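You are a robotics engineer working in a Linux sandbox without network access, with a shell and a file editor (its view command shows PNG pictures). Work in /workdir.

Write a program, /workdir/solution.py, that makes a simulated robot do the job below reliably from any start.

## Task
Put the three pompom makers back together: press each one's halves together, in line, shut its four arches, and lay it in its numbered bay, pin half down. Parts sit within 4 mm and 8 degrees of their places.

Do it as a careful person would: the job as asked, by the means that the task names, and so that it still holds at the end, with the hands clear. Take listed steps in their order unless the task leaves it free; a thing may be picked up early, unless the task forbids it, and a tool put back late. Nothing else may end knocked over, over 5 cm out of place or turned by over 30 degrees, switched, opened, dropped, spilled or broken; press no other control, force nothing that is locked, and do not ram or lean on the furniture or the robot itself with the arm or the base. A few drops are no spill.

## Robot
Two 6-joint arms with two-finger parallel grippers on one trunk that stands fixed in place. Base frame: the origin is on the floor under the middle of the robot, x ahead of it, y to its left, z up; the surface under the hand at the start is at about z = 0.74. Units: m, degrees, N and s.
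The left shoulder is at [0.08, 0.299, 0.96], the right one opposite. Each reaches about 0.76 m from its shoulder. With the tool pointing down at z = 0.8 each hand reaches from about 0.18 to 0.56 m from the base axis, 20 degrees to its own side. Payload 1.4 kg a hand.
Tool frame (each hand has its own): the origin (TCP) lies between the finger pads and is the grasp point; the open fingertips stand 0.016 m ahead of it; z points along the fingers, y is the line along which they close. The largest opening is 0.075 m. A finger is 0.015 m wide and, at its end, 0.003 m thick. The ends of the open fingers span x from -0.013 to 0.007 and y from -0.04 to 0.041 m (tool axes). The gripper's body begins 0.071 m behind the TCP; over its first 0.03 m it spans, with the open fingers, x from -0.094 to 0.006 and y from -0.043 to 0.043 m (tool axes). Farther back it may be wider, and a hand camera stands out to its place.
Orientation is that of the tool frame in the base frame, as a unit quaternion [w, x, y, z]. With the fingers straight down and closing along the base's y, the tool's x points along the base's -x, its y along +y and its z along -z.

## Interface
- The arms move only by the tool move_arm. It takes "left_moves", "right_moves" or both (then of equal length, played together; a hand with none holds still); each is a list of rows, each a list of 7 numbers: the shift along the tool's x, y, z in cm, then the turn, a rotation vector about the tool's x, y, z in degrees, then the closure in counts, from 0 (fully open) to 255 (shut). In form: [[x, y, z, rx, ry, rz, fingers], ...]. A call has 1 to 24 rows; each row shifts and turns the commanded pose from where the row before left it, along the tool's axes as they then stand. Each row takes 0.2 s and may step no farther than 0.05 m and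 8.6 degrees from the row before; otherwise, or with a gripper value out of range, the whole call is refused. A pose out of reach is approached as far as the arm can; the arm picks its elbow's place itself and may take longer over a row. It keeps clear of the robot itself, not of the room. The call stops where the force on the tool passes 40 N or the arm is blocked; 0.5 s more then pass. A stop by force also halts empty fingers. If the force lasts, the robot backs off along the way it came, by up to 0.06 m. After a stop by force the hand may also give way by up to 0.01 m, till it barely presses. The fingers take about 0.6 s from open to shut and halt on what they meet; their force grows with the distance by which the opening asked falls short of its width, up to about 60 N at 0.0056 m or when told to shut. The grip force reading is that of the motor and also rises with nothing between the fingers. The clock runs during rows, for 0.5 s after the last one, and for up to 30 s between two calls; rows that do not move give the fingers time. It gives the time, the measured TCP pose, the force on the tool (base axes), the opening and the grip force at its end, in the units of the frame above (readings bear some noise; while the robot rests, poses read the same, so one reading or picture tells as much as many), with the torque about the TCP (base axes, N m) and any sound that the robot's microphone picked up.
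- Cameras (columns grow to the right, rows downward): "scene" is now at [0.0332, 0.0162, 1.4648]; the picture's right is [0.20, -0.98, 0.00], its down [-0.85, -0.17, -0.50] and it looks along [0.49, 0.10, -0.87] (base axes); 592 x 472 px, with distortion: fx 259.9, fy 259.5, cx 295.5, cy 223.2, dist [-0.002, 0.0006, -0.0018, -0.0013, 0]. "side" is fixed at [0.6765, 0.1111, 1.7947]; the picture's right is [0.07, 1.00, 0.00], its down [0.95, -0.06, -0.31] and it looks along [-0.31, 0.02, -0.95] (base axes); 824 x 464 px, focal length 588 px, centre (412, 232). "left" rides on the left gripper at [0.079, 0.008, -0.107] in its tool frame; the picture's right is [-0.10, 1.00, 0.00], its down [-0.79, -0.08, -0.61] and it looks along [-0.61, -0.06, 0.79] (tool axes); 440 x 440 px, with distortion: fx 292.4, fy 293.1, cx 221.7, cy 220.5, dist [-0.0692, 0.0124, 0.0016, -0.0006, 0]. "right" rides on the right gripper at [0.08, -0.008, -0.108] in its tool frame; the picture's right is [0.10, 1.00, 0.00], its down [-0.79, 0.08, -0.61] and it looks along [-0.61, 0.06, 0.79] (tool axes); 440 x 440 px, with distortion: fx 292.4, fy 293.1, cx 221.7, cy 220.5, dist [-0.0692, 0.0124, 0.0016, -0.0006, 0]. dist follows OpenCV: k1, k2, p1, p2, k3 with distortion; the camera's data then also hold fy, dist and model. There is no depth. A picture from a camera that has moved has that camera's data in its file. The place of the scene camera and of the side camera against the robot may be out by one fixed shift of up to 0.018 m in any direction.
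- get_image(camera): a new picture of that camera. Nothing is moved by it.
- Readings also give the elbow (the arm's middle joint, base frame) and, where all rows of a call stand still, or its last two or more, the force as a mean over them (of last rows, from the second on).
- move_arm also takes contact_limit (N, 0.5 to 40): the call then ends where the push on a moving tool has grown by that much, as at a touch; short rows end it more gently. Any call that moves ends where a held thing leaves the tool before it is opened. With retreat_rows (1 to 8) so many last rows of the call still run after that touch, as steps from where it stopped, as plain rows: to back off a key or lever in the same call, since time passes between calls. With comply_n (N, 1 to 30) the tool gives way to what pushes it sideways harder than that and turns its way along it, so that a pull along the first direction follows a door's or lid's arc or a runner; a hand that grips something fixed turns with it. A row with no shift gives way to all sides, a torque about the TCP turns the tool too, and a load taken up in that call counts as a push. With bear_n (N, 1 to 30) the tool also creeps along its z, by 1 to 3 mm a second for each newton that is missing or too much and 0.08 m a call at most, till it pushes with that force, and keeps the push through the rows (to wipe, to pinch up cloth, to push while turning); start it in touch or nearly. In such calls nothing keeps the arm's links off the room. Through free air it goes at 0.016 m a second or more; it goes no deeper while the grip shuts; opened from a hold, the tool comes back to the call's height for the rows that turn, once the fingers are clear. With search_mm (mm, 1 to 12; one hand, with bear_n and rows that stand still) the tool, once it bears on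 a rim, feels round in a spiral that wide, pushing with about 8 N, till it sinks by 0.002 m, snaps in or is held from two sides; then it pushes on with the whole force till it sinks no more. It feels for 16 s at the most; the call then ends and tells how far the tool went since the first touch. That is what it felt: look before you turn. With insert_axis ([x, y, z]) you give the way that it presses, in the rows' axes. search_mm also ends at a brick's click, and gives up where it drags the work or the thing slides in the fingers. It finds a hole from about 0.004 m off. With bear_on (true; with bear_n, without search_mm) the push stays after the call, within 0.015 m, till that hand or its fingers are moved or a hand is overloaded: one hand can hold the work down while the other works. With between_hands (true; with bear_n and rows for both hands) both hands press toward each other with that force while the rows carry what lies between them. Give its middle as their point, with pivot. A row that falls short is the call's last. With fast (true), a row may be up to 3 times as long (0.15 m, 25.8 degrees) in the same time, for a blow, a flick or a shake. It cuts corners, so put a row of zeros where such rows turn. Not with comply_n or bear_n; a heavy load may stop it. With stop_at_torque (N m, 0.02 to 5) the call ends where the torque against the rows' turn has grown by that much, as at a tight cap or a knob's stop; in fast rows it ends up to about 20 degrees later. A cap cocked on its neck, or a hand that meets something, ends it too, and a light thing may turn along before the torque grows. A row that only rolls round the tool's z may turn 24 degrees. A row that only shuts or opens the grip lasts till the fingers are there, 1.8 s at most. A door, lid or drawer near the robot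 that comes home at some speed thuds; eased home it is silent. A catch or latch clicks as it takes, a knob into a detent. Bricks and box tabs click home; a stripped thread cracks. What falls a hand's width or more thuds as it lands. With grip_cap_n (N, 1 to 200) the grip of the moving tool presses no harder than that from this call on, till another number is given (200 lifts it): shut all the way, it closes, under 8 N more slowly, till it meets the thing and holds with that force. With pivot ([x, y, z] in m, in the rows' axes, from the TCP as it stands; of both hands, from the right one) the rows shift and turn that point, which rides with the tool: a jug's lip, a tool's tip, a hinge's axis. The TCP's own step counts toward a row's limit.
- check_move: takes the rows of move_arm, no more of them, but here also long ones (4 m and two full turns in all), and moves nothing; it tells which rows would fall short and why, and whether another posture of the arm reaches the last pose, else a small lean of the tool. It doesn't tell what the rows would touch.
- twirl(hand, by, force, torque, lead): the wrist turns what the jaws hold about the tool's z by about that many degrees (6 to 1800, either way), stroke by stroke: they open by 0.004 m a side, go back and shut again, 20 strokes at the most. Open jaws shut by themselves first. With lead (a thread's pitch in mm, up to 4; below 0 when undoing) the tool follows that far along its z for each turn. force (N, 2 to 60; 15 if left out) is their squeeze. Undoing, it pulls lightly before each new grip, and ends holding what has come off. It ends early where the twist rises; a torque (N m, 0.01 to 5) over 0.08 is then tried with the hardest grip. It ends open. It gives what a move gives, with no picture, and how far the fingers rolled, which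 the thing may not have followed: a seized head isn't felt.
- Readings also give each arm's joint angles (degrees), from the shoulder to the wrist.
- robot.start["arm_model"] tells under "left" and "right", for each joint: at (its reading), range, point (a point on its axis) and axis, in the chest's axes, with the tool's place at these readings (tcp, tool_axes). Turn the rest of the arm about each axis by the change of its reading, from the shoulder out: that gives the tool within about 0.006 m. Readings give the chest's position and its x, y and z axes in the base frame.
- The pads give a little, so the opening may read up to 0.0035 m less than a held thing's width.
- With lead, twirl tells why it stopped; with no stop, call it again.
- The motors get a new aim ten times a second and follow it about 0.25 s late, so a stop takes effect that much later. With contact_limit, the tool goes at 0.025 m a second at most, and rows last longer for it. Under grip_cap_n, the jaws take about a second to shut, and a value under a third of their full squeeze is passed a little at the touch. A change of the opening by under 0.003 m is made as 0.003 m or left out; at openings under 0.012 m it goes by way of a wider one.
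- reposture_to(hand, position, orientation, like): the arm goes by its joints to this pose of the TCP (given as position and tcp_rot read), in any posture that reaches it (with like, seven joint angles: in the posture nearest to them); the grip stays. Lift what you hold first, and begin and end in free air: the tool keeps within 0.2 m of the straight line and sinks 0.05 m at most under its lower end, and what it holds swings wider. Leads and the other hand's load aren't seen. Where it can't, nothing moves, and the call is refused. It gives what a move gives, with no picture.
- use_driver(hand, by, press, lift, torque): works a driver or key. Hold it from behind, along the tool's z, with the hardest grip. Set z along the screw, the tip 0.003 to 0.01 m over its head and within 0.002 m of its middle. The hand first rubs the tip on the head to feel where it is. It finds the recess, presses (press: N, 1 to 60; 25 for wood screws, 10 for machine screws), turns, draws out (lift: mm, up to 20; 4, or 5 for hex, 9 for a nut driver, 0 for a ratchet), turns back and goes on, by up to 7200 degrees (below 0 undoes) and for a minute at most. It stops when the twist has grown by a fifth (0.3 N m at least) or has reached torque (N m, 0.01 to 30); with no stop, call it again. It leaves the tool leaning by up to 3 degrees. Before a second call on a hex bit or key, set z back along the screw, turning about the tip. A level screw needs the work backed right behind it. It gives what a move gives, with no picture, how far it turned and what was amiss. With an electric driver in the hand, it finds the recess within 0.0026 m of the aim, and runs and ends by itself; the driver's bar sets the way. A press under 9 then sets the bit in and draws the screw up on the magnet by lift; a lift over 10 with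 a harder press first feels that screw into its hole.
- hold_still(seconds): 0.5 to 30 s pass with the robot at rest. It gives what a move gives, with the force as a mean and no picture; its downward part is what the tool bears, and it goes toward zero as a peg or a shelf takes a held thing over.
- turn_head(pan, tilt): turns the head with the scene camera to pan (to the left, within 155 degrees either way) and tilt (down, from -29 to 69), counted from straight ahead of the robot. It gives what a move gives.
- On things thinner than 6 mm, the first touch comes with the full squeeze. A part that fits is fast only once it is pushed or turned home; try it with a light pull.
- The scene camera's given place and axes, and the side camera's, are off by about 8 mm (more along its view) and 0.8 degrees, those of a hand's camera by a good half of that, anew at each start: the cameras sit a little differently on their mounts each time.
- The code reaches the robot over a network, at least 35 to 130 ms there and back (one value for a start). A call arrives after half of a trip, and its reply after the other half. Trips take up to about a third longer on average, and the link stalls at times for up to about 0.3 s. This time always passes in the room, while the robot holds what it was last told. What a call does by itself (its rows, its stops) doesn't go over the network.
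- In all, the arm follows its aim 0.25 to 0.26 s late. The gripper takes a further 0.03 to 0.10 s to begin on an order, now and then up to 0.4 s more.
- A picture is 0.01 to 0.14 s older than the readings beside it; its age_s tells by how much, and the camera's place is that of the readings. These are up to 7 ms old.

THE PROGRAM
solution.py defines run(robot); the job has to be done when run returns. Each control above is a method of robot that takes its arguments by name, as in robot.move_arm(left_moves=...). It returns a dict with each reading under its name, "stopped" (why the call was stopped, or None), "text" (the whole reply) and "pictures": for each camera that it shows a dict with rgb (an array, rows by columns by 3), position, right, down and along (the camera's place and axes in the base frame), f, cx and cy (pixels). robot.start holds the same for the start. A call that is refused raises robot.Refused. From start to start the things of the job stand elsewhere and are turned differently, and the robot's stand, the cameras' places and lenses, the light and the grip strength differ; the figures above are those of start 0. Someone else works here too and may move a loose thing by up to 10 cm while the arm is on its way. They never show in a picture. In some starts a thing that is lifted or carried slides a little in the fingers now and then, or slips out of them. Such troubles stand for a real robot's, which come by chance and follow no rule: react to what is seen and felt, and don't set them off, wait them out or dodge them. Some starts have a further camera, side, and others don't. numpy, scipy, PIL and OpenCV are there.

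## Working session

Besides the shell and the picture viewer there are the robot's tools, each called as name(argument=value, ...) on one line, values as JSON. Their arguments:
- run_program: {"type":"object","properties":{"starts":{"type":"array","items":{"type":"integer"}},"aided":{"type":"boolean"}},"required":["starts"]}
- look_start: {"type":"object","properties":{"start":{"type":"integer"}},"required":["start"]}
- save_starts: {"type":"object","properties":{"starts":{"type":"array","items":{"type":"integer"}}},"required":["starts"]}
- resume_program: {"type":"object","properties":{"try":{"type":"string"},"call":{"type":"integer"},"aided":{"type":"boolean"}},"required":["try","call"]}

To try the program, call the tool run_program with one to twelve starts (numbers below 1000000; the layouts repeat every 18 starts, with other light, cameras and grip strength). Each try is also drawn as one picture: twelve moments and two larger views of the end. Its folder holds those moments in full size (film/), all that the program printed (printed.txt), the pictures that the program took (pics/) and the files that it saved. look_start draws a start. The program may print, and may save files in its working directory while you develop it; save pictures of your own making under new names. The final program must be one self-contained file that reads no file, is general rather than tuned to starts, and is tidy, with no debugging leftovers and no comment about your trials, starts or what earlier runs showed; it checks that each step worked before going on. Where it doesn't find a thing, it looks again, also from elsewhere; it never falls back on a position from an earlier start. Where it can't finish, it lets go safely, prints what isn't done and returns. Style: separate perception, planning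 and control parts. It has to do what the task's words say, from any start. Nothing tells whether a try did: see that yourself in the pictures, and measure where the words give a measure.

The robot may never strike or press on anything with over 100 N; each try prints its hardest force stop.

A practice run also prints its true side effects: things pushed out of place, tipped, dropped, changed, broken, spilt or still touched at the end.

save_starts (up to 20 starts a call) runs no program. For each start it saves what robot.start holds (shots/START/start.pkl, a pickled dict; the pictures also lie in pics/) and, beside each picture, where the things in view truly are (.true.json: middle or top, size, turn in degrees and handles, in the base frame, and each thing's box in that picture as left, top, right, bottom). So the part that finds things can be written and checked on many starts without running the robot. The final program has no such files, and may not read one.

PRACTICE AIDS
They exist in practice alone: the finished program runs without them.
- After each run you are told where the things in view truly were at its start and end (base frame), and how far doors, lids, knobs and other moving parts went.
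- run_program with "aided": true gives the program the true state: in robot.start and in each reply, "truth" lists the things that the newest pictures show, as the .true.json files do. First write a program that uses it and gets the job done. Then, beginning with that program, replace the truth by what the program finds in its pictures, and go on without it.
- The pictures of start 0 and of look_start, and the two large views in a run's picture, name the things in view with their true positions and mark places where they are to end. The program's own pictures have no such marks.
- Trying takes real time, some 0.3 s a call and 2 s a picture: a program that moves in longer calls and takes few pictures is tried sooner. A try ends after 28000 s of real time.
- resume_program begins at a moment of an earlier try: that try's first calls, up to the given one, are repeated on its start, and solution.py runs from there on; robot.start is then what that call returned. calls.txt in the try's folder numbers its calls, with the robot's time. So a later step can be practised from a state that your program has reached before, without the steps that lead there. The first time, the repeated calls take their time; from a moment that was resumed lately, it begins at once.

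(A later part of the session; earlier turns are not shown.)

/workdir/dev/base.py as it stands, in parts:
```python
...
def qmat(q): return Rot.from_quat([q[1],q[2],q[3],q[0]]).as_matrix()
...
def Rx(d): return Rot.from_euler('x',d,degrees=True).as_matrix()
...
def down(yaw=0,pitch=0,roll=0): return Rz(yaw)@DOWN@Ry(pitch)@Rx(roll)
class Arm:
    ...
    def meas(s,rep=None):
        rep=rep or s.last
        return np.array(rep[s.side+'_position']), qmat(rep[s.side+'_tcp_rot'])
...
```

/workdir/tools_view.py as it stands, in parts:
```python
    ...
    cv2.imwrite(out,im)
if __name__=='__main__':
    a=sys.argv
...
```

run_program(starts=[0], aided=true)

```text
start 0: the program ran to its end; ended at 33 s after 31 calls; force stops 0; side effects: none; picture: runs/002_start0/film.png
truly, at the start (base frame, m): pin half middle [0.386, 0.203, 0.762], turned 8.0 degrees; pin half middle [0.441, 0.498, 0.762], turned -133.0 degrees; pin half middle [0.45, 0.344, 0.762], turned -1.0 degrees; socket half middle [0.346, -0.232, 0.757], turned 98.0 degrees; socket half middle [0.332, 0.008, 0.757], turned -83.0 degrees; socket half middle [0.477, -0.17, 0.757], turned -42.0 degrees; teal first upper arch middle [0.341, -0.057, 0.754], turned to 168.0 degrees (shut 0.0, open 180.0); teal second upper arch middle [0.322, 0.073, 0.754], turned to 170.0 degrees (shut 0.0, open 180.0); white first upper arch middle [0.339, -0.177, 0.754], turned to 166.0 degrees (shut 0.0, open 180.0); blue second upper arch middle [0.419, -0.121, 0.754], turned to 169.0 degrees (shut 0.0, open 180.0); work board middle [0.436, 0.07, 0.744], turned -90.0 degrees; white second lower arch middle [0.331, 0.196, 0.76], turned to 168.0 degrees (shut 0.0, open 180.0); blue second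 lower arch middle [0.374, 0.343, 0.761], turned to 170.0 degrees (shut 0.0, open 180.0); white first lower arch middle [0.44, 0.212, 0.76], turned to 172.0 degrees (shut 0.0, open 180.0); teal first lower arch middle [0.397, 0.449, 0.76], turned to 170.0 degrees (shut 0.0, open 180.0); maker holder middle [0.53, 0.067, 0.759], turned -90.0 degrees
truly, at the end (base frame, m): pin half middle [0.386, 0.203, 0.762], turned 8.0 degrees; pin half middle [0.441, 0.498, 0.762], turned -133.0 degrees; pin half middle [0.45, 0.344, 0.762], turned -1.0 degrees; socket half middle [0.346, -0.232, 0.757], turned 98.0 degrees; socket half middle [0.332, 0.008, 0.757], turned -83.0 degrees; socket half middle [0.477, -0.17, 0.757], turned -42.0 degrees; blue first upper arch middle [0.536, -0.218, 0.754], turned to 170.0 degrees (shut 0.0, open 180.0); blue second upper arch middle [0.419, -0.121, 0.754], turned to 169.0 degrees (shut 0.0, open 180.0); white first upper arch middle [0.339, -0.177, 0.754], turned to 166.0 degrees (shut 0.0, open 180.0); teal first upper arch middle [0.341, -0.057, 0.754], turned to 168.0 degrees (shut 0.0, open 180.0); white second upper arch middle [0.355, -0.286, 0.754], turned to 171.0 degrees (shut 0.0, open 180.0); blue second lower arch middle [0.374, 0.343, 0.761], turned to 170.0 degrees (shut 0.0, open 180.0); teal first lower arch middle [0.397, 0.449, 0.76], turned to 170.0 degrees (shut 0.0, open 180.0); maker holder middle [0.53, 0.067, 0.759], turned -90.0 degrees; work board middle [0.436, 0.07, 0.744], turned -90.0 degrees; white second lower arch middle [0.331, 0.196, 0.76], turned to 168.0 degrees (shut 0.0, open 180.0)
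truly, parts that move: teal first upper arch turns from 0 (shut) to 180 (open) degrees: 168 at the start, 168 to 168 on the way, 168 at the end; teal second upper arch turns from 0 (shut) to 180 (open) degrees: 170 at the start, 170 to 170 on the way, 170 at the end; white first upper arch turns from 0 (shut) to 180 (open) degrees: 166 at the start, 166 to 166 on the way, 166 at the end; blue second upper arch turns from 0 (shut) to 180 (open) degrees: 169 at the start, 169 to 169 on the way, 169 at the end; white second lower arch turns from 0 (shut) to 180 (open) degrees: 168 at the start, 168 to 168 on the way, 168 at the end; blue second lower arch turns from 0 (shut) to 180 (open) degrees: 170 at the start, 170 to 170 on the way, 170 at the end; white first lower arch turns from 0 (shut) to 180 (open) degrees: 172 at the start, 172 to 172 on the way, 172 at the end; teal first lower arch turns from 0 (shut) to 180 (open) degrees: 170 at the start, 170 to 170 on the way, 170 at the end
ip_force', 'left_joint angles', 'left_elbow', 'right_position', 'right_tcp_rot', 'right_contact_force', 'right_torque', 'right_finger_gap', 'right_grip_force', 'right_joint angles', 'right_elbow', "left joints allow a turn about the tool's z of", 'chest position', 'chest axes', 'head pan, tilt', 'truth', 'pictures'])
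left cmd [0.4527 0.3437 0.8047] err mm [-2.5661  0.37    3.9984] rot err [-0.1146  0.2292  0.    ] F [-5.2, -0.1, -0.2] gap 0.0749 None t 3.2 []
left cmd [0.4512 0.3464 0.8047] err mm [-1.5655 -1.2129 -4.5016] rot err [-0.2817  1.2012 -0.5227] F [5.4, 1.7, -0.7] gap 0.0749 None t 5.8 []
left cmd [0.4384 0.314  0.814 ] err mm [-2.0008  0.3991 -3.5199] rot err [-0.1956  1.3985 -0.3933] F [6.1, -0.4, -1.4] gap 0.0749 None t 7.3 []
left cmd [0.4565 0.3637 0.8194] err mm [ 1.9171 -0.2811  3.6429] rot err [ 0.8794 -0.5554  0.158 ] F [-9.4, -4.8, 1.4] gap 0.0749 None t 9.5 []
left cmd [0.4396 0.3744 0.814 ] err mm [-1.1025 -1.9365 -5.1199] rot err [ 0.0214  1.0201 -0.0314] F [6.5, 2.6, -1.4] gap 0.0749 None t 13.8 []
left cmd [0.3  0.4  0.95] err mm [-0.2 -2.5 -4.9] rot err [-0.2292  0.9167 -0.8021] F [1.8, -1.0, -2.2] gap 0.0749 None t 16.6 []
right cmd [0.3122 0.006  0.8463] err mm [-6.0149  0.0036  3.9803] rot err [ 0.2292  0.2292 -0.2292] F [-5.1, -4.5, 0.6] gap 0.0749 None t 18.2 []
right cmd [0.3347 0.0083 0.8017] err mm [-5.7661  0.53    3.7984] rot err [ 0.      0.3438 -0.3438] F [-4.1, -5.8, 1.5] gap 0.0749 None t 19.4 []
right cmd [0.2998 0.0074 0.811 ] err mm [ 0.5571 -0.8606 -5.0199] rot err [-0.522   0.9866  0.2364] F [4.7, 4.7, -1.1] gap 0.0749 None t 20.9 []
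right cmd [0.3527 0.0074 0.8164] err mm [-3.0115  1.6394  5.1429] rot err [ 0.4478 -4.1339 -0.0993] F [-10.3, -6.6, 1.1] gap 0.0749 None t 23.1 []
right cmd [0.3315 0.0017 0.8195] err mm [-4.8332 -1.1705 -7.7489] rot err [-0.2715 -2.1733 -0.9613] F [1.4, 1.5, -0.9] gap 0.0749 None t 26.2 []
right cmd [ 0.4631 -0.1843  0.8463] err mm [-7.2316  1.1524  7.5803] rot err [-0.0772 -3.8101  0.6421] F [-6.3, -1.6, -1.1] gap 0.0749 None t 28.2 []
right cmd [ 0.4789 -0.1681  0.8017] err mm [-6.5688 -4.7205  9.8984] rot err [-0.1362 -2.9776  0.025 ] F [-4.5, -2.6, 1.4] gap 0.0749 None t 29.3 []
right cmd [ 0.4528 -0.1912  0.811 ] err mm [-5.4773  1.06    0.9801] rot err [-0.0431 -2.4407 -0.3186] F [6.4, 2.9, -1.1] gap 0.0749 None t 30.9 []
right cmd [ 0.4933 -0.1572  0.8164] err mm [-17.977  -11.7233  -0.1571] rot err [  7.1195 -10.082   -0.0278] F [10.4, 2.7, -1.9] gap 0.0749 None t 33.0 []
```

```bash
cd /workdir; ls -R runs/002_start0 | head -80; head -c 5000 runs/002_start0/printed.txt; cat runs/002_start0/calls.txt | head
```

```text
runs/002_start0:
calls.txt
film
film.png
log.pkl
pics
printed.txt
solution.py

runs/002_start0/film:
00_0s.png
01_6s.png
02_6s.png
03_14s.png
04_14s.png
05_19s.png
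06_19s.png
07_26s.png
08_26s.png
09_33s.png
10_33s.png
11_33s.png

runs/002_start0/pics:
000_left.json
000_left.png
000_right.json
000_right.png
000_scene.json
000_scene.png
000_side.json
000_side.png
002_left.json
002_left.png
004_left.json
004_left.png
007_left.json
007_left.png
009_left.json
009_left.png
011_left.json
011_left.png
014_left.json
014_left.png
017_right.json
017_right.png
020_right.json
020_right.png
022_right.json
022_right.png
024_right.json
024_right.png
027_right.json
027_right.png
029_right.json
029_right.png
031_right.json
031_right.png
033_right.json
033_right.png
036_right.json
036_right.png
['Refused', '_answer', '_n', 'start']
left cmd [0.4302 0.346  0.8493] err mm [-2.2149 -2.6036  2.4803] rot err [0.     0.1146 0.2292] F [-6.3, -1.1, -0.4] gap 0.0749 None t 2.0 []
clock: 2.0
left_position: [0.428, 0.3434, 0.8518]
left_tcp_rot: [-0.001, -0.002, 1.0, 0.0]
left_contact_force: [-6.3, -1.1, -0.4]
left_torque: [-0.02, 0.04, 0.07]
left_finger_gap: 0.0749
left_grip_force: 0.0
left_joint angles: [-6.0, 36.2, 0.0, 86.3, 57.6, 90.0, -5.8]
left_elbow: [0.235, 0.318, 1.1731]
right_position: [0.27, -0.0269, 0.9686]
right_tcp_rot: [-0.004, -0.003, 1.0, 0.004]
right_contact_force: [-0.1, -0.5, 0.2]
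right_torque: [0.01, 0.0, 0.0]
right_finger_gap: 0.0749
right_grip_force: 0.0
right_joint angles: [46.8, 22.4, 0.0, 80.3, 77.2, 89.3, 46.4]
right_elbow: [0.143, -0.212, 1.2038]
left joints allow a turn about the tool's z of: [110.0, -130.0]
chest position: [0.0001, 0.0001, 0.9602]
chest axes: [[1.0, 0.0, 0.0], [0.0, 1.0, 0.0], [0.0, 0.0, 1.0]]
head pan, tilt: [11.6, 60.0]
dict_keys(['stopped', 'text', 'clock', 'left_position', 'left_tcp_rot', 'left_contact_force', 'left_torque', 'left_finger_gap', 'left_grip_force', 'left_joint angles', 'left_elbow', 'right_position', 'right_tcp_rot', 'right_contact_force', 'right_torque', 'right_finger_gap', 'right_grip_force', 'right_joint angles', 'right_elbow', "left joints allow a turn about the tool's z of", 'chest position', 'chest axes', 'head pan, tilt', 'truth', 'pictures'])
left cmd [0.4527 0.3437 0.8047] err mm [-2.5661  0.37    3.9984] rot err [-0.1146  0.2292  0.    ] F [-5.2, -0.1, -0.2] gap 0.0749 None t 3.2 []
left cmd [0.4512 0.3464 0.8047] err mm [-1.5655 -1.2129 -4.5016] rot err [-0.2817  1.2012 -0.5227] F [5.4, 1.7, -0.7] gap 0.0749 None t 5.8 []
left cmd [0.4384 0.314  0.814 ] err mm [-2.0008  0.3991 -3.5199] rot err [-0.1956  1.3985 -0.3933] F [6.1, -0.4, -1.4] gap 0.0749 None t 7.3 []
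left cmd [0.4565 0.3637 0.8194] err mm [ 1.9171 -0.2811  3.6429] rot err [ 0.8794 -0.5554  0.158 ] F [-9.4, -4.8, 1.4] gap 0.0749 None t 9.5 []
left cmd [0.4396 0.3744 0.814 ] err mm [-1.1025 -1.9365 -5.1199] rot err [ 0.0214  1.0201 -0.0314] F [6.5, 2.6, -1.4] gap 0.0749 None t 13.8 []
left cmd [0.3  0.4  0.95] err mm [-0.2 -2.5 -4.9] rot err [-0.2292  0.9167 -0.8021] F [1.8, -1.0, -2.2] gap 0.0749 None t 16.6 []
right cmd [0.3122 0.006  0.8463] err mm [-6.0149  0.0036  3.9803] rot err [ 0.2292  0.2292 -0.2292] F [-5.1, -4.5, 0.6] gap 0.0749 None t 18.2 []
right cmd [0.3347 0.0083 0.8017] err mm [-5.7661  0.53    3.7984] rot err [ 0.      0.3438 -0.3438] F [-4.1, -5.8, 1.5] gap 0.0749 None t 19.4 []
right cmd [0.2998 0.0074 0.811 ] err mm [ 0.5571 -0.8606 -5.0199] rot err [-0.522   0.9866  0.2364] F [4.7, 4.7, -1.1] gap 0.0749 None t 20.9 []
right cmd [0.3527 0.0074 0.8164] err mm [-3.0115  1.6394  5.1429] rot err [ 0.4478 -4.1339 -0.0993] F [-10.3, -6.6, 1.1] gap 0.0749 None t 23.1 []
right cmd [0.3315 0.0017 0.8195] err mm [-4.8332 -1.1705 -7.7489] rot err [-0.2715 -2.1733 -0.9613] F [1.4, 1.5, -0.9] gap 0.0749 None t 26.2 []
right cmd [ 0.4631 -0.1843  0.8463] err mm [-7.2316  1.1524  7.5803] rot err [-0.0772 -3.8101  0.6421] F [-6.3, -1.6, -1.1] gap 0.0749 None t 28.2 []
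right cmd [ 0.4789 -0.1681  0.8017] err mm [-6.5688 -4.7205  9.8984] rot err [-0.1362 -2.9776  0.025 ] F [-4.5, -2.6, 1.4] gap 0.0749 None t 29.3 []
right cmd [ 0.4528 -0.1912  0.811 ] err mm [-5.4773  1.06    0.9801] rot err [-0.0431 -2.4407 -0.3186] F [6.4, 2.9, -1.1] gap 0.0749 None t 30.9 []
right cmd [ 0.4933 -0.1572  0.8164] err mm [-17.977  -11.7233  -0.1571] rot err [  7.1195 -10.082   -0.0278] F [10.4, 2.7, -1.9] gap 0.0749 None t 33.0 []
1 2.0 s move_arm
2 2.1 s get_image
3 3.2 s move_arm
4 3.3 s get_image
5 5.8 s move_arm
6 5.9 s get_image
7 7.3 s move_arm
8 7.4 s get_image
9 9.5 s move_arm
10 9.6 s get_image
```

```bash
cd /workdir; cat > dev/mont.py <<'E'
import cv2, sys, numpy as np, glob, os
def mont(files,out,cols=3,s=1.5,box=None,flip=False):
    ims=[]
    for f in files:
        im=cv2.imread(f) if isinstance(f,str) else f
        if box: im=im[box[1]:box[3],box[0]:box[2]]
        if flip: im=im[::-1,::-1]
        im=cv2.resize(im,None,fx=s,fy=s,interpolation=cv2.INTER_CUBIC)
        if isinstance(f,str): cv2.putText(im,os.path.basename(f)[:-4],(5,18),0,0.6,(0,255,255),1)
        ims.append(im)
    h=max(i.shape[0] for i in ims); w=max(i.shape[1] for i in ims)
    ims=[np.pad(i,((0,h-i.shape[0]),(0,w-i.shape[1]),(0,0))) for i in ims]
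    while len(ims)%cols: ims.append(np.zeros_like(ims[0]))
    cv2.imwrite(out,np.vstack([np.hstack(ims[i:i+cols]) for i in range(0,len(ims),cols)]))
if __name__=='__main__':
    import argparse
    ap=argparse.ArgumentParser(); ap.add_argument('files',nargs='+'); ap.add_argument('-o',default='tmp/m.png'); ap.add_argument('-c',type=int,default=3); ap.add_argument('-s',type=float,default=1.5); ap.add_argument('-b'); ap.add_argument('-f',action='store_true')
    a=ap.parse_args()
    mont(a.files,a.o,a.c,a.s,list(map(int,a.b.split(','))) if a.b else None,a.f)
E
python3 dev/mont.py runs/002_start0/pics/0{02,04,07,09,11,14}_left.png -o tmp/a.png -c 2 -s 2 -b 0,0,440,280
python3 dev/mont.py runs/002_start0/pics/0{20,22,24,31,33,36}_right.png -o tmp/b.png -c 2 -s 2 -b 0,0,440,280
```

```text
(no output)
```

View /workdir/tmp/a.png

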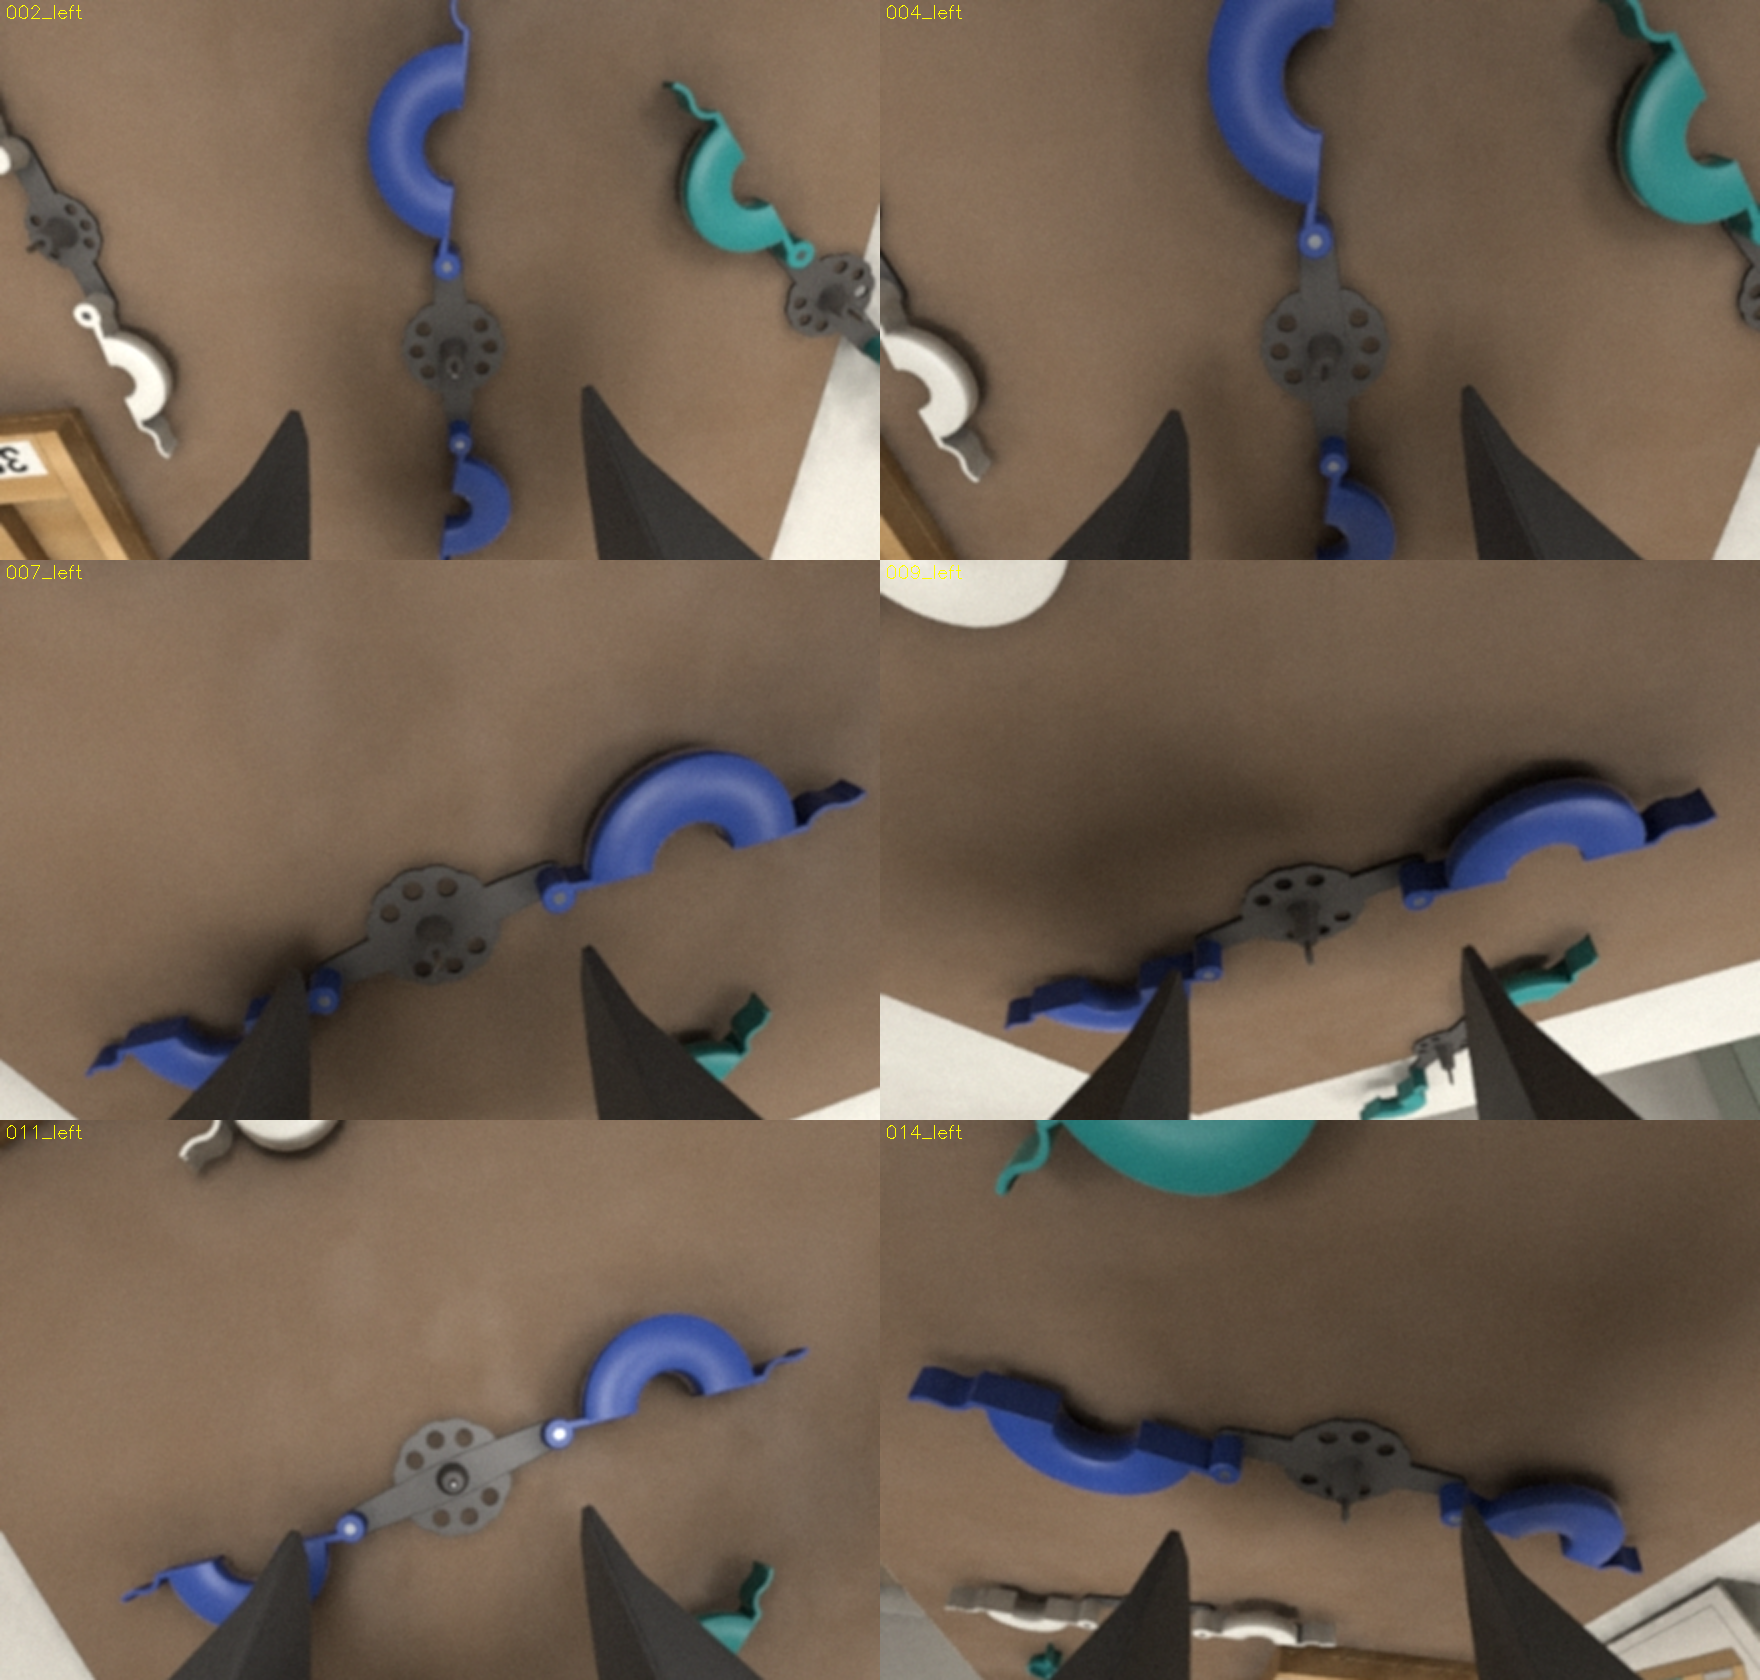

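View /workdir/tmp/b.png

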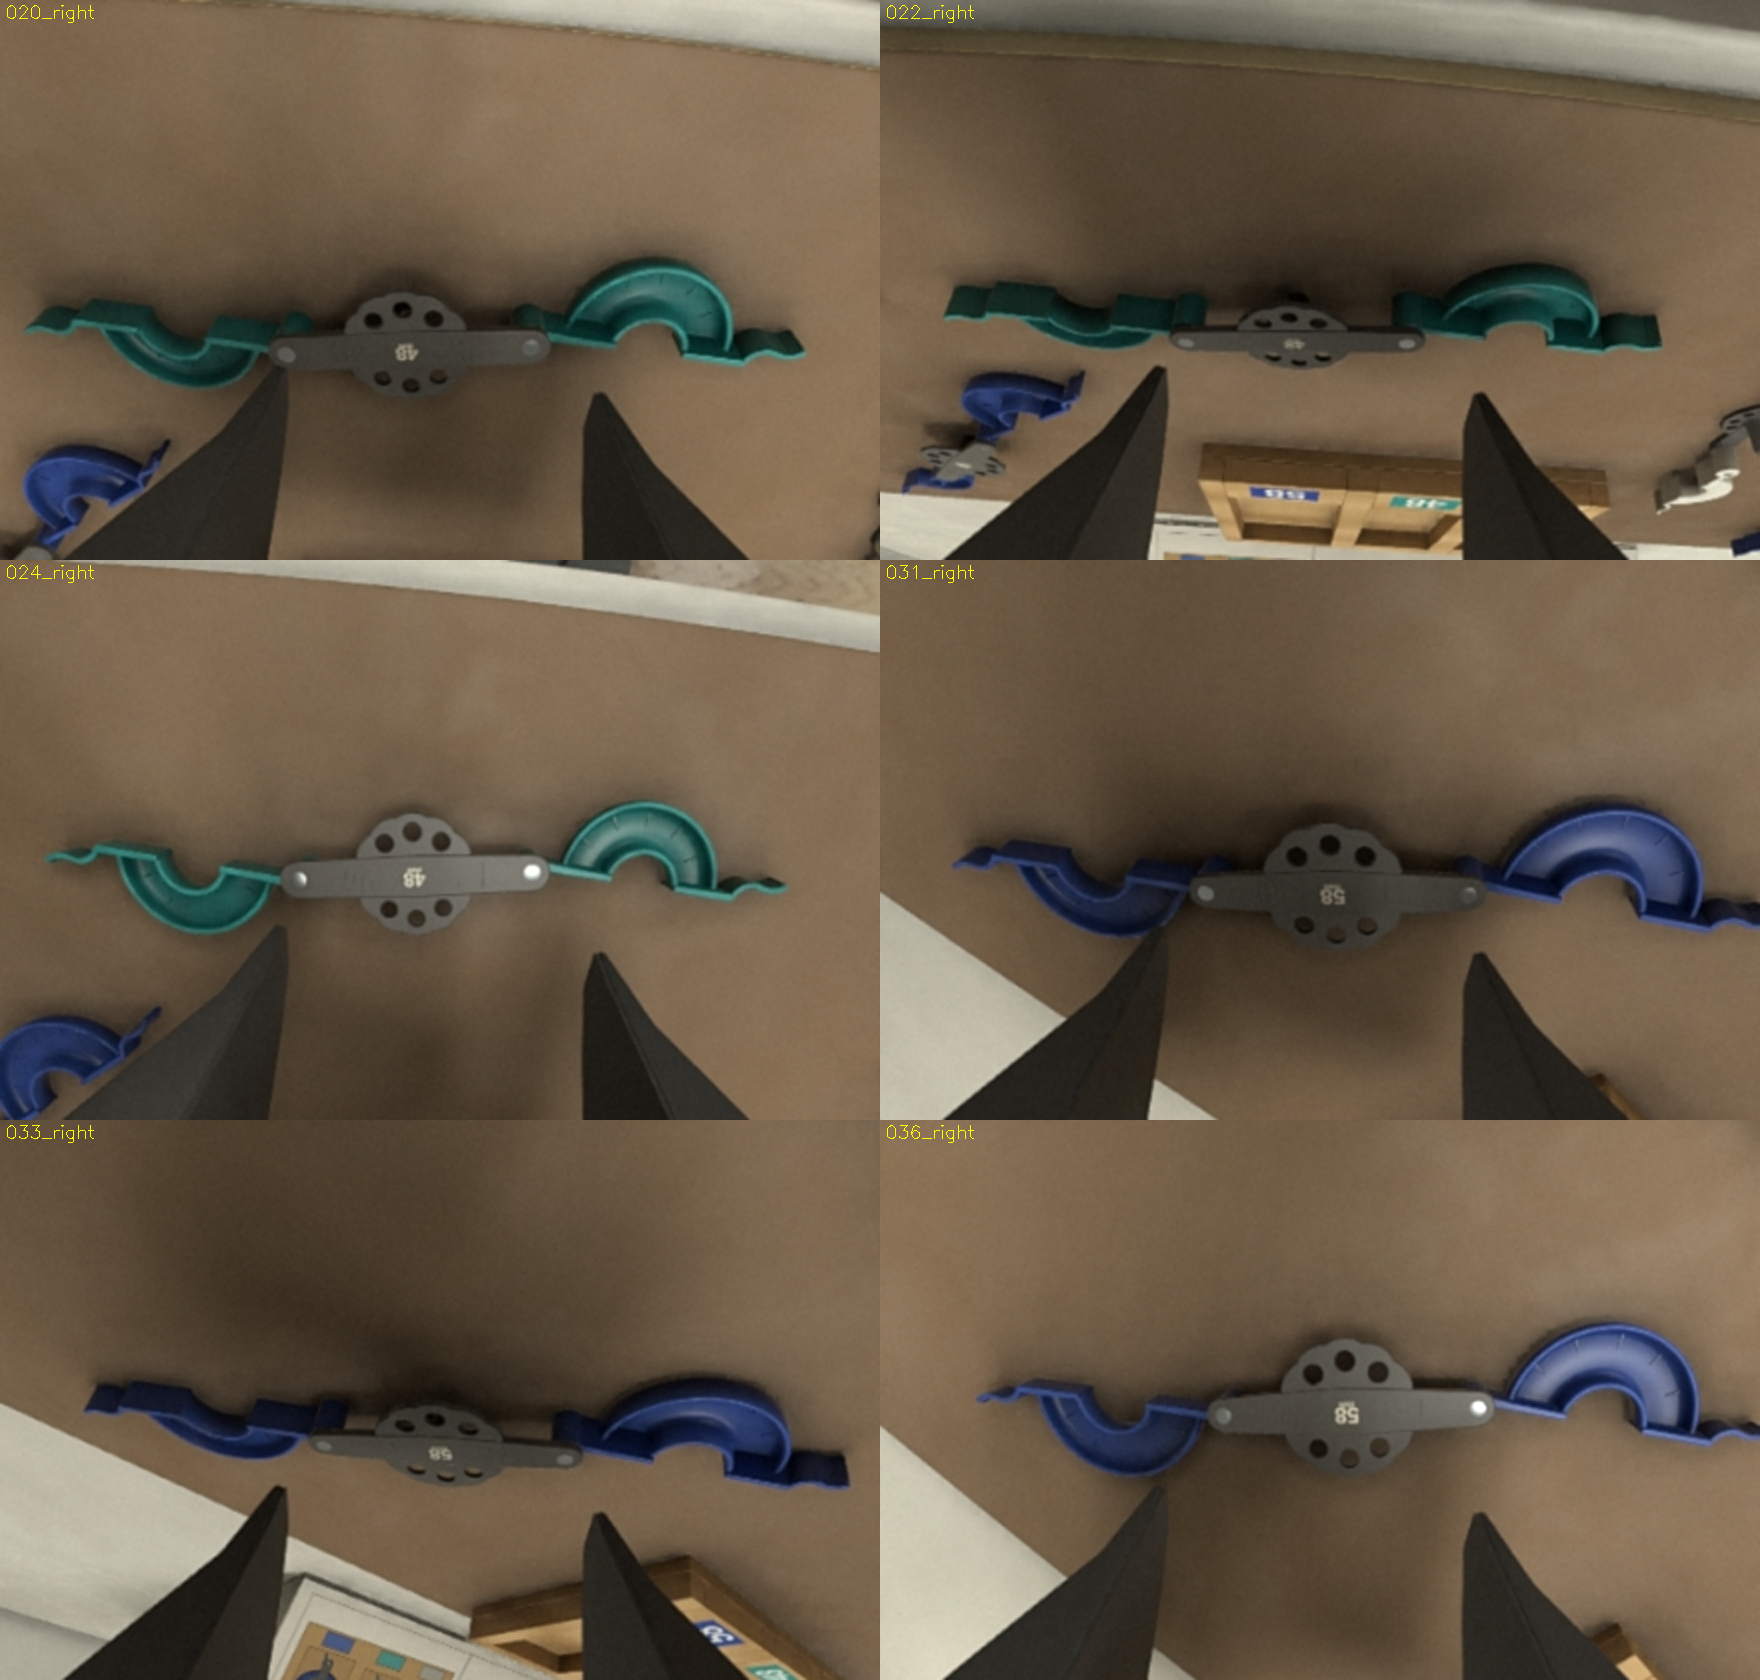

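```bash
cd /workdir; cat > dev/kin.py <<'E'
import numpy as np
from scipy.spatial.transform import Rotation as Rot
def rotv(v):
    v=np.asarray(v,float); a=np.sqrt(v@v)
    if a<1e-12: return np.eye(3)
    x,y,z=v/a; K=np.array([[0,-z,y],[z,0,-x],[-y,x,0]])
    return np.eye(3)+np.sin(a)*K+(1-np.cos(a))*K@K
def logr(R): return Rot.from_matrix(R).as_rotvec()
class Kin:
    IDX=[0,1,3,4,5,6]
    def __init__(s,start,side):
        m=start['arm_model'][side]
        s.q0=np.radians(np.array(m['at'])[s.IDX]); s.lim=np.radians(np.array(m['range'])[s.IDX])
        s.pt=np.array(m['point'])[s.IDX]+[0,0,0.96]; s.ax=np.array(m['axis'])[s.IDX]; s.ax/=np.linalg.norm(s.ax,axis=1)[:,None]
        s.tcp=np.array(m['tcp'])+[0,0,0.96]; s.R0=Rot.from_matrix(np.array(m['tool_axes']).T).as_matrix()
    def fk(s,q,full=False):
        R=np.eye(3);t=np.zeros(3);P=[];A=[]
        for i in range(6):
            P.append(R@s.pt[i]+t);A.append(R@s.ax[i])
            r=rotv(s.ax[i]*(q[i]-s.q0[i])); t=R@(s.pt[i]-r@s.pt[i])+t; R=R@r
        p=R@s.tcp+t
        if full: return p,R@s.R0,np.array(P),np.array(A)
        return p,R@s.R0
    def jac(s,q):
        p,R,P,A=s.fk(q,True)
        return p,R,np.vstack([np.cross(A,p-P).T,A.T])
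    def ik(s,p,R,q):
        q=np.array(q,float)
        for i in range(60):
            pc,Rc,J=s.jac(q); e=np.r_[p-pc,logr(R@Rc.T)]
            if np.abs(e).max()<1e-6: break
            d=np.linalg.solve(J.T@J+1e-5*np.eye(6),J.T@e); d*=min(1,0.4/np.abs(d).max())
            q=np.clip(q+d,s.lim[:,0],s.lim[:,1])
        return q,np.linalg.norm(e[:3]),np.linalg.norm(e[3:])
E
cat > tmp/t.py <<'E'
import sys; sys.path.insert(0,'dev')
from base import *; from kin import *
st=pickle.load(open('shots/0/start.pkl','rb')); log=pickle.load(open('runs/002_start0/log.pkl','rb'))
for r in log:
    side=list(r['pictures'])[0]; k=Kin(st,side)
    q=np.radians(np.array(r[side+'_joint angles'])[k.IDX]); p,R=k.fk(q)
    pic=r['pictures'][side]
    mp,mR=np.array(r[side+'_position']),qmat(r[side+'_tcp_rot'])
    C=np.array([pic['right'],pic['down'],pic['along']]).T
    print(side,np.degrees(q),(p-mp)*1000,np.degrees(logr(R@mR.T)), mR.T@(pic['position']-mp), np.degrees(logr(mR.T@C)))
for side in ('left','right'):
    k=Kin(st,side); print(k.fk(np.radians([0,0,90,0,90,0]),True))
for s in range(18):
    st=pickle.load(open(f'shots/{s}/start.pkl','rb'))
    for side in ('left','right'):
        pic=st['pictures'][side]; mp,mR=np.array(st[side+'_position']),qmat(st[side+'_tcp_rot'])
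        C=np.array([pic['right'],pic['down'],pic['along']]).T
        print(s,side, mR.T@(pic['position']-mp), np.degrees(logr(mR.T@C)),pic['f'],pic['fy'],pic['cx'],pic['cy'],pic['dist'],pic['rgb'].shape)
E
python3 tmp/t.py
```

```text
Traceback (most recent call last):
  File "/workdir/tmp/t.py", line 6, in <module>
    q=np.radians(np.array(r[side+'_joint angles'])[k.IDX]); p,R=k.fk(q)
                          ~^^^^^^^^^^^^^^^^^^^^^^
KeyError: 'left_joint angles'
```

```bash
cd /workdir; python3 -c "
import pickle
log=pickle.load(open('runs/002_start0/log.pkl','rb'))
r=log[0]; print(r.keys()); print(r['text']); print({k:v for k,v in r['pictures']['left'].items() if k!='rgb'}); print(r['truth'])
"; sed -i 's/^for r in log:/for r in []:/' tmp/t.py; python3 tmp/t.py
```

```text
dict_keys(['stopped', 'text', 'taken', 'truth', 'pictures'])
taken
{'position': array([0.3482, 0.3505, 0.9587]), 'right': array([ 0.0946,  0.9955, -0.0024]), 'down': array([ 0.7886, -0.0734,  0.6105]), 'along': array([ 0.6076, -0.0596, -0.792 ]), 'f': 292.4, 'cx': 221.7, 'cy': 220.5, 'fy': 293.1, 'dist': array([-0.0692,  0.0124,  0.0016, -0.0006,  0.    ]), 'model': 'radial', 'age_s': 0.05}
[{'name': 'pin half', 'centre': [0.386, 0.203, 0.762], 'size': [0.069, 0.028, 0.026], 'yaw': 8.0, 'tilt': 0, 'foot_top_z': [0.749, 0.775]}, {'name': 'pin half', 'centre': [0.441, 0.498, 0.762], 'size': [0.079, 0.035, 0.026], 'yaw': -133.0, 'tilt': 0, 'foot_top_z': [0.749, 0.775]}, {'name': 'pin half', 'centre': [0.45, 0.344, 0.762], 'size': [0.089, 0.043, 0.026], 'yaw': -1.0, 'tilt': 0, 'foot_top_z': [0.749, 0.775]}, {'name': 'socket half', 'centre': [0.346, -0.232, 0.757], 'size': [0.069, 0.028, 0.016], 'yaw': 98.0, 'tilt': 0, 'foot_top_z': [0.749, 0.765]}, {'name': 'socket half', 'centre': [0.332, 0.008, 0.757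], 'size': [0.079, 0.035, 0.016], 'yaw': -83.0, 'tilt': 0, 'foot_top_z': [0.749, 0.765]}, {'name': 'socket half', 'centre': [0.477, -0.17, 0.757], 'size': [0.089, 0.043, 0.016], 'yaw': -42.0, 'tilt': 0, 'foot_top_z': [0.749, 0.765]}, {'name': 'blue second lower arch', 'centre': [0.374, 0.343, 0.761], 'handles': [[0.353, 0.33, 0.76]], 'moves': 'turns', 'axis': [0.0, 0.0, 1.0], 'pivot': [0.411, 0.345, 0.76], 'now': 170.0, 'shut_open': [0.0, 180.0]}, {'name': 'blue first lower arch', 'centre': [0.526, 0.344, 0.761], 'handles': [[0.547, 0.356, 0.76]], 'moves': 'turns', 'axis': [0.0, 0.0, 1.0], 'pivot': [0.489, 0.343, 0.76], 'now': 168.0, 'shut_open': [0.0, 180.0]}, {'name': 'teal first lower arch', 'centre': [0.397, 0.449, 0.76], 'handles': [[0.393, 0.429, 0.761]], 'moves': 'turns', 'axis': [0.0, 0.0, 1.0], 'pivot': [0.418, 0.473, 0.76], 'now': 170.0, 'shut_open': [0.0, 180.0]}, {'name': 'white first lower arch', 'centre': [0.44, 0.212, 0.76], 'handles': [[0.453, 0.224, 0.76]], 'moves': 'turns', 'axis': [0.0, 0.0, 1.0], 'pivot': [0.415, 0.207, 0.76], 'now': 172.0, 'shut_open': [0.0, 180.0]}, {'name': 'white second lower arch', 'centre': [0.331, 0.196, 0.76], 'handles': [[0.317, 0.185, 0.76]], 'moves': 'turns', 'axis': [0.0, 0.0, 1.0], 'pivot': [0.357, 0.199, 0.76], 'now': 168.0, 'shut_open': [0.0, 180.0]}, {'name': 'teal first upper arch', 'centre': [0.341, -0.057, 0.754], 'handles': [[0.354, -0.073, 0.754]], 'moves': 'turns', 'axis': [0.0, 0.0, 1.0], 'pivot': [0.336, -0.026, 0.754], 'now': 168.0, 'shut_open': [0.0, 180.0]}, {'name': 'teal second lower arch', 'centre': [0.485, 0.547, 0.76], 'handles': [[0.489, 0.567, 0.76]], 'moves': 'turns', 'axis': [0.0, 0.0, 1.0], 'pivot': [0.464, 0.523, 0.76], 'now': 169.0, 'shut_open': [0.0, 180.0]}, {'name': 'teal second upper arch', 'centre':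 [0.322, 0.073, 0.754], 'handles': [[0.309, 0.089, 0.754]], 'moves': 'turns', 'axis': [0.0, 0.0, 1.0], 'pivot': [0.328, 0.042, 0.754], 'now': 170.0, 'shut_open': [0.0, 180.0]}, {'name': 'white first upper arch', 'centre': [0.339, -0.177, 0.754], 'handles': [[0.329, -0.163, 0.754]], 'moves': 'turns', 'axis': [0.0, 0.0, 1.0], 'pivot': [0.342, -0.203, 0.754], 'now': 166.0, 'shut_open': [0.0, 180.0]}, {'name': 'blue second upper arch', 'centre': [0.419, -0.121, 0.754], 'handles': [[0.395, -0.116, 0.754]], 'moves': 'turns', 'axis': [0.0, 0.0, 1.0], 'pivot': [0.448, -0.144, 0.754], 'now': 169.0, 'shut_open': [0.0, 180.0]}]
(array([0.5653, 0.3   , 1.2401]), array([[ 0.0002,  0.    ,  1.    ],
       [-0.    ,  1.    , -0.    ],
       [-1.    , -0.    ,  0.0002]]), array([[0.06  , 0.3   , 0.9191],
       [0.08  , 0.3   , 0.96  ],
       [0.08  , 0.2999, 1.224 ],
       [0.325 , 0.3   , 1.2841],
       [0.399 , 0.3   , 1.3235],
       [0.4343, 0.3   , 1.284 ]]), array([[ 0.    ,  0.    , -1.    ],
       [-0.    ,  1.    ,  0.    ],
       [-0.    ,  1.    ,  0.    ],
       [-0.    ,  1.    ,  0.    ],
       [-0.0002, -0.    ,  1.    ],
       [-1.    ,  0.    , -0.0002]]))
(array([ 0.5652, -0.3001,  1.2401]), array([[ 0.0001,  0.0001,  1.    ],
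       [-0.0001,  1.    , -0.0001],
       [-1.    , -0.0001,  0.0001]]), array([[ 0.06  , -0.3   ,  0.9191],
       [ 0.08  , -0.3   ,  0.96  ],
       [ 0.08  , -0.3   ,  1.224 ],
       [ 0.3249, -0.3   ,  1.284 ],
       [ 0.399 , -0.3   ,  1.3236],
       [ 0.4342, -0.3   ,  1.284 ]]), array([[ 0.    ,  0.    ,  1.    ],
       [ 0.0001,  1.    ,  0.    ],
       [ 0.0001,  1.    , -0.    ],
       [ 0.0001,  1.    , -0.    ],
       [ 0.0001, -0.    , -1.    ],
       [ 1.    , -0.0001,  0.0001]]))
0 left [ 0.0797  0.007  -0.107 ] [-28.3522 -31.3403  91.8367] 292.4 293.1 221.7 220.5 [-0.0692  0.0124  0.0016 -0.0006  0.    ] (440, 440, 3)
0 right [ 0.08   -0.0083 -0.1077] [-30.5037 -27.71    81.1203] 292.4 293.1 221.7 220.5 [-0.0692  0.0124  0.0016 -0.0006  0.    ] (440, 440, 3)
1 left [ 0.0802  0.0077 -0.1072] [-28.4362 -31.4676  91.6882] 292.4 293.1 221.7 220.5 [-0.0692  0.0124  0.0016 -0.0006  0.    ] (440, 440, 3)
1 right [ 0.0802 -0.0076 -0.108 ] [-30.5153 -27.7713  81.0525] 292.4 293.1 221.7 220.5 [-0.0692  0.0124  0.0016 -0.0006  0.    ] (440, 440, 3)
2 left [ 0.0802  0.0072 -0.1075] [-28.5417 -31.302   91.8008] 292.4 293.1 221.7 220.5 [-0.0692  0.0124  0.0016 -0.0006  0.    ] (440, 440, 3)
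2 right [ 0.0804 -0.0077 -0.108 ] [-30.5447 -27.7491  81.2305] 292.4 293.1 221.7 220.5 [-0.0692  0.0124  0.0016 -0.0006  0.    ] (440, 440, 3)
3 left [ 0.0792  0.0074 -0.1074] [-28.4516 -31.4574  91.8186] 292.4 293.1 221.7 220.5 [-0.0692  0.0124  0.0016 -0.0006  0.    ] (440, 440, 3)
3 right [ 0.0794 -0.0079 -0.108 ] [-30.5976 -27.8667  81.1582] 292.4 293.1 221.7 220.5 [-0.0692  0.0124  0.0016 -0.0006  0.    ] (440, 440, 3)
4 left [ 0.0794  0.0074 -0.1074] [-28.4763 -31.3756  91.7621] 292.4 293.1 221.7 220.5 [-0.0692  0.0124  0.0016 -0.0006  0.    ] (440, 440, 3)
4 right [ 0.0792 -0.0082 -0.1078] [-30.5975 -27.7793  81.1389] 292.4 293.1 221.7 220.5 [-0.0692  0.0124  0.0016 -0.0006  0.    ] (440, 440, 3)
5 left [ 0.0802  0.0078 -0.1072] [-28.4886 -31.2751  91.7953] 292.4 293.1 221.7 220.5 [-0.0692  0.0124  0.0016 -0.0006  0.    ] (440, 440, 3)
5 right [ 0.08   -0.0077 -0.1081] [-30.6651 -27.6345  81.0749] 292.4 293.1 221.7 220.5 [-0.0692  0.0124  0.0016 -0.0006  0.    ] (440, 440, 3)
6 left [ 0.0747  0.0074 -0.1011] [-28.4811 -31.4477  91.694 ] 292.4 293.1 221.7 220.5 [-0.0692  0.0124  0.0016 -0.0006  0.    ] (440, 440, 3)
6 right [ 0.0795 -0.0079 -0.1079] [-30.5964 -27.7072  81.0545] 292.4 293.1 221.7 220.5 [-0.0692  0.0124  0.0016 -0.0006  0.    ] (440, 440, 3)
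7 left [ 0.0802  0.0083 -0.1071] [-28.4736 -31.2526  91.7744] 292.4 293.1 221.7 220.5 [-0.0692  0.0124  0.0016 -0.0006  0.    ] (440, 440, 3)
7 right [ 0.0803 -0.0074 -0.1077] [-30.6427 -27.7306  81.1762] 292.4 293.1 221.7 220.5 [-0.0692  0.0124  0.0016 -0.0006  0.    ] (440, 440, 3)
8 left [ 0.08    0.0084 -0.1074] [-28.539  -31.2897  91.8938] 292.4 293.1 221.7 220.5 [-0.0692  0.0124  0.0016 -0.0006  0.    ] (440, 440, 3)
8 right [ 0.0802 -0.0078 -0.1076] [-30.7617 -27.6786  81.1743] 292.4 293.1 221.7 220.5 [-0.0692  0.0124  0.0016 -0.0006  0.    ] (440, 440, 3)
9 left [ 0.0796  0.0076 -0.1074] [-28.4268 -31.3807  91.6573] 292.4 293.1 221.7 220.5 [-0.0692  0.0124  0.0016 -0.0006  0.    ] (440, 440, 3)
9 right [ 0.0796 -0.0081 -0.1078] [-30.6684 -27.7234  80.9912] 292.4 293.1 221.7 220.5 [-0.0692  0.0124  0.0016 -0.0006  0.    ] (440, 440, 3)
10 left [ 0.0799  0.0083 -0.1072] [-28.3956 -31.3228  91.7467] 292.4 293.1 221.7 220.5 [-0.0692  0.0124  0.0016 -0.0006  0.    ] (440, 440, 3)
10 right [ 0.0799 -0.0073 -0.1081] [-30.4887 -27.691   81.1006] 292.4 293.1 221.7 220.5 [-0.0692  0.0124  0.0016 -0.0006  0.    ] (440, 440, 3)
11 left [ 0.0803  0.0075 -0.1073] [-28.4034 -31.2406  91.7664] 292.4 293.1 221.7 220.5 [-0.0692  0.0124  0.0016 -0.0006  0.    ] (440, 440, 3)
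11 right [ 0.0799 -0.0081 -0.1079] [-30.5644 -27.5901  81.1755] 292.4 293.1 221.7 220.5 [-0.0692  0.0124  0.0016 -0.0006  0.    ] (440, 440, 3)
12 left [ 0.0802  0.0085 -0.1069] [-28.4262 -31.423   91.8606] 292.4 293.1 221.7 220.5 [-0.0692  0.0124  0.0016 -0.0006  0.    ] (440, 440, 3)
12 right [ 0.0802 -0.0072 -0.1075] [-30.6155 -27.7621  81.11  ] 292.4 293.1 221.7 220.5 [-0.0692  0.0124  0.0016 -0.0006  0.    ] (440, 440, 3)
13 left [ 0.0795  0.0082 -0.1074] [-28.5123 -31.4706  91.6698] 292.4 293.1 221.7 220.5 [-0.0692  0.0124  0.0016 -0.0006  0.    ] (440, 440, 3)
13 right [ 0.0797 -0.0075 -0.1078] [-30.5647 -27.8524  81.04  ] 292.4 293.1 221.7 220.5 [-0.0692  0.0124  0.0016 -0.0006  0.    ] (440, 440, 3)
14 left [ 0.0794  0.0083 -0.1074] [-28.2354 -31.2423  91.6607] 292.4 293.1 221.7 220.5 [-0.0692  0.0124  0.0016 -0.0006  0.    ] (440, 440, 3)
14 right [ 0.0796 -0.0079 -0.1078] [-30.4986 -27.5306  81.0789] 292.4 293.1 221.7 220.5 [-0.0692  0.0124  0.0016 -0.0006  0.    ] (440, 440, 3)
15 left [ 0.0802  0.0076 -0.1074] [-28.4353 -31.3235  91.825 ] 292.4 293.1 221.7 220.5 [-0.0692  0.0124  0.0016 -0.0006  0.    ] (440, 440, 3)
15 right [ 0.0803 -0.0079 -0.108 ] [-30.4282 -27.6665  81.0595] 292.4 293.1 221.7 220.5 [-0.0692  0.0124  0.0016 -0.0006  0.    ] (440, 440, 3)
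16 left [ 0.0798  0.0071 -0.1073] [-28.4252 -31.4107  91.6378] 292.4 293.1 221.7 220.5 [-0.0692  0.0124  0.0016 -0.0006  0.    ] (440, 440, 3)
16 right [ 0.0799 -0.0082 -0.1081] [-30.5786 -27.801   80.9916] 292.4 293.1 221.7 220.5 [-0.0692  0.0124  0.0016 -0.0006  0.    ] (440, 440, 3)
17 left [ 0.0797  0.0081 -0.1071] [-28.5182 -31.3025  91.9877] 292.4 293.1 221.7 220.5 [-0.0692  0.0124  0.0016 -0.0006  0.    ] (440, 440, 3)
17 right [ 0.0797 -0.0074 -0.1081] [-30.6633 -27.6241  81.2695] 292.4 293.1 221.7 220.5 [-0.0692  0.0124  0.0016 -0.0006  0.    ] (440, 440, 3)
```

```bash
cd /workdir; cat >> dev/base.py <<'E'
class Rec:
    """Records every call and reply for offline study."""
    def __init__(s,robot):
        s._r=robot; s.start=robot.start; s.Refused=robot.Refused; s.log=[('start',{},robot.start)]
    def __getattr__(s,name):
        f=getattr(s._r,name)
        def call(**kw):
            rep=f(**kw); s.log.append((name,kw,rep)); return rep
        return call
    def save(s): pickle.dump(s.log,open('log.pkl','wb'))
def cam_look(side,target,dist,Rm,tz=0.05):
    cam=np.array([0.080,0.008 if side=='left' else -0.008,-0.107])
    d=np.array([-0.08,-cam[1],0.107+tz]); d/=np.linalg.norm(d)
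    return np.array(target)-Rm@(cam+d*dist)
def G(gap): return int(np.clip(round(255*(1-gap/0.075)),0,255))
E
cat > solution.py <<'E'
import sys; sys.path.insert(0,'/workdir/dev')
from base import *
def run(robot):
    robot=Rec(robot)
    try: go(robot)
    finally: robot.save()
def go(robot):
    L=Arm(robot,'left'); R=Arm(robot,'right')
    pic=lambda c: robot.get_image(camera=c)
    t=np.array([0.477,-0.17,0.769])
    R.go(t+[0,0,0.05],down(-42),G(0.065)); pic('right')
    R.go(t+[0,0,0.015],step=0.01); pic('right')
    e=R.meas()[0]-R.p
    R.go(t-e,step=0.01); pic('right')
    R.go(g=255,extra=3,grip_cap_n=25); pic('right'); print(R.last['text'])
    R.go(t+[0,0,0.05],step=0.01); pic('right')
    # show it to the left camera: fingers pointing left, bar along x
    R.go([0.36,-0.08,0.93],down(0))
    R.go([0.36,-0.02,0.93],Rx(60)@down(0)); pic('right')
    c=np.array([0.36,-0.01,0.925])
    for d in (0.2,0.15):
        Rm=Rx(-40)@down(-90)
        L.go(cam_look('left',c,d,Rm,0.15),Rm); pic('left')
    Rm=Rx(-20)@down(-90)
    L.go(cam_look('left',c,0.14,Rm,0.2),Rm); pic('left')
    R.go(R=Rx(85)@down(0)); pic('left'); pic('scene')
    R.go(R=Rx(30)@down(0)); pic('left')
    R.go(R=Rx(0)@down(0)); pic('left')
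E
```

```text
(no output)
```

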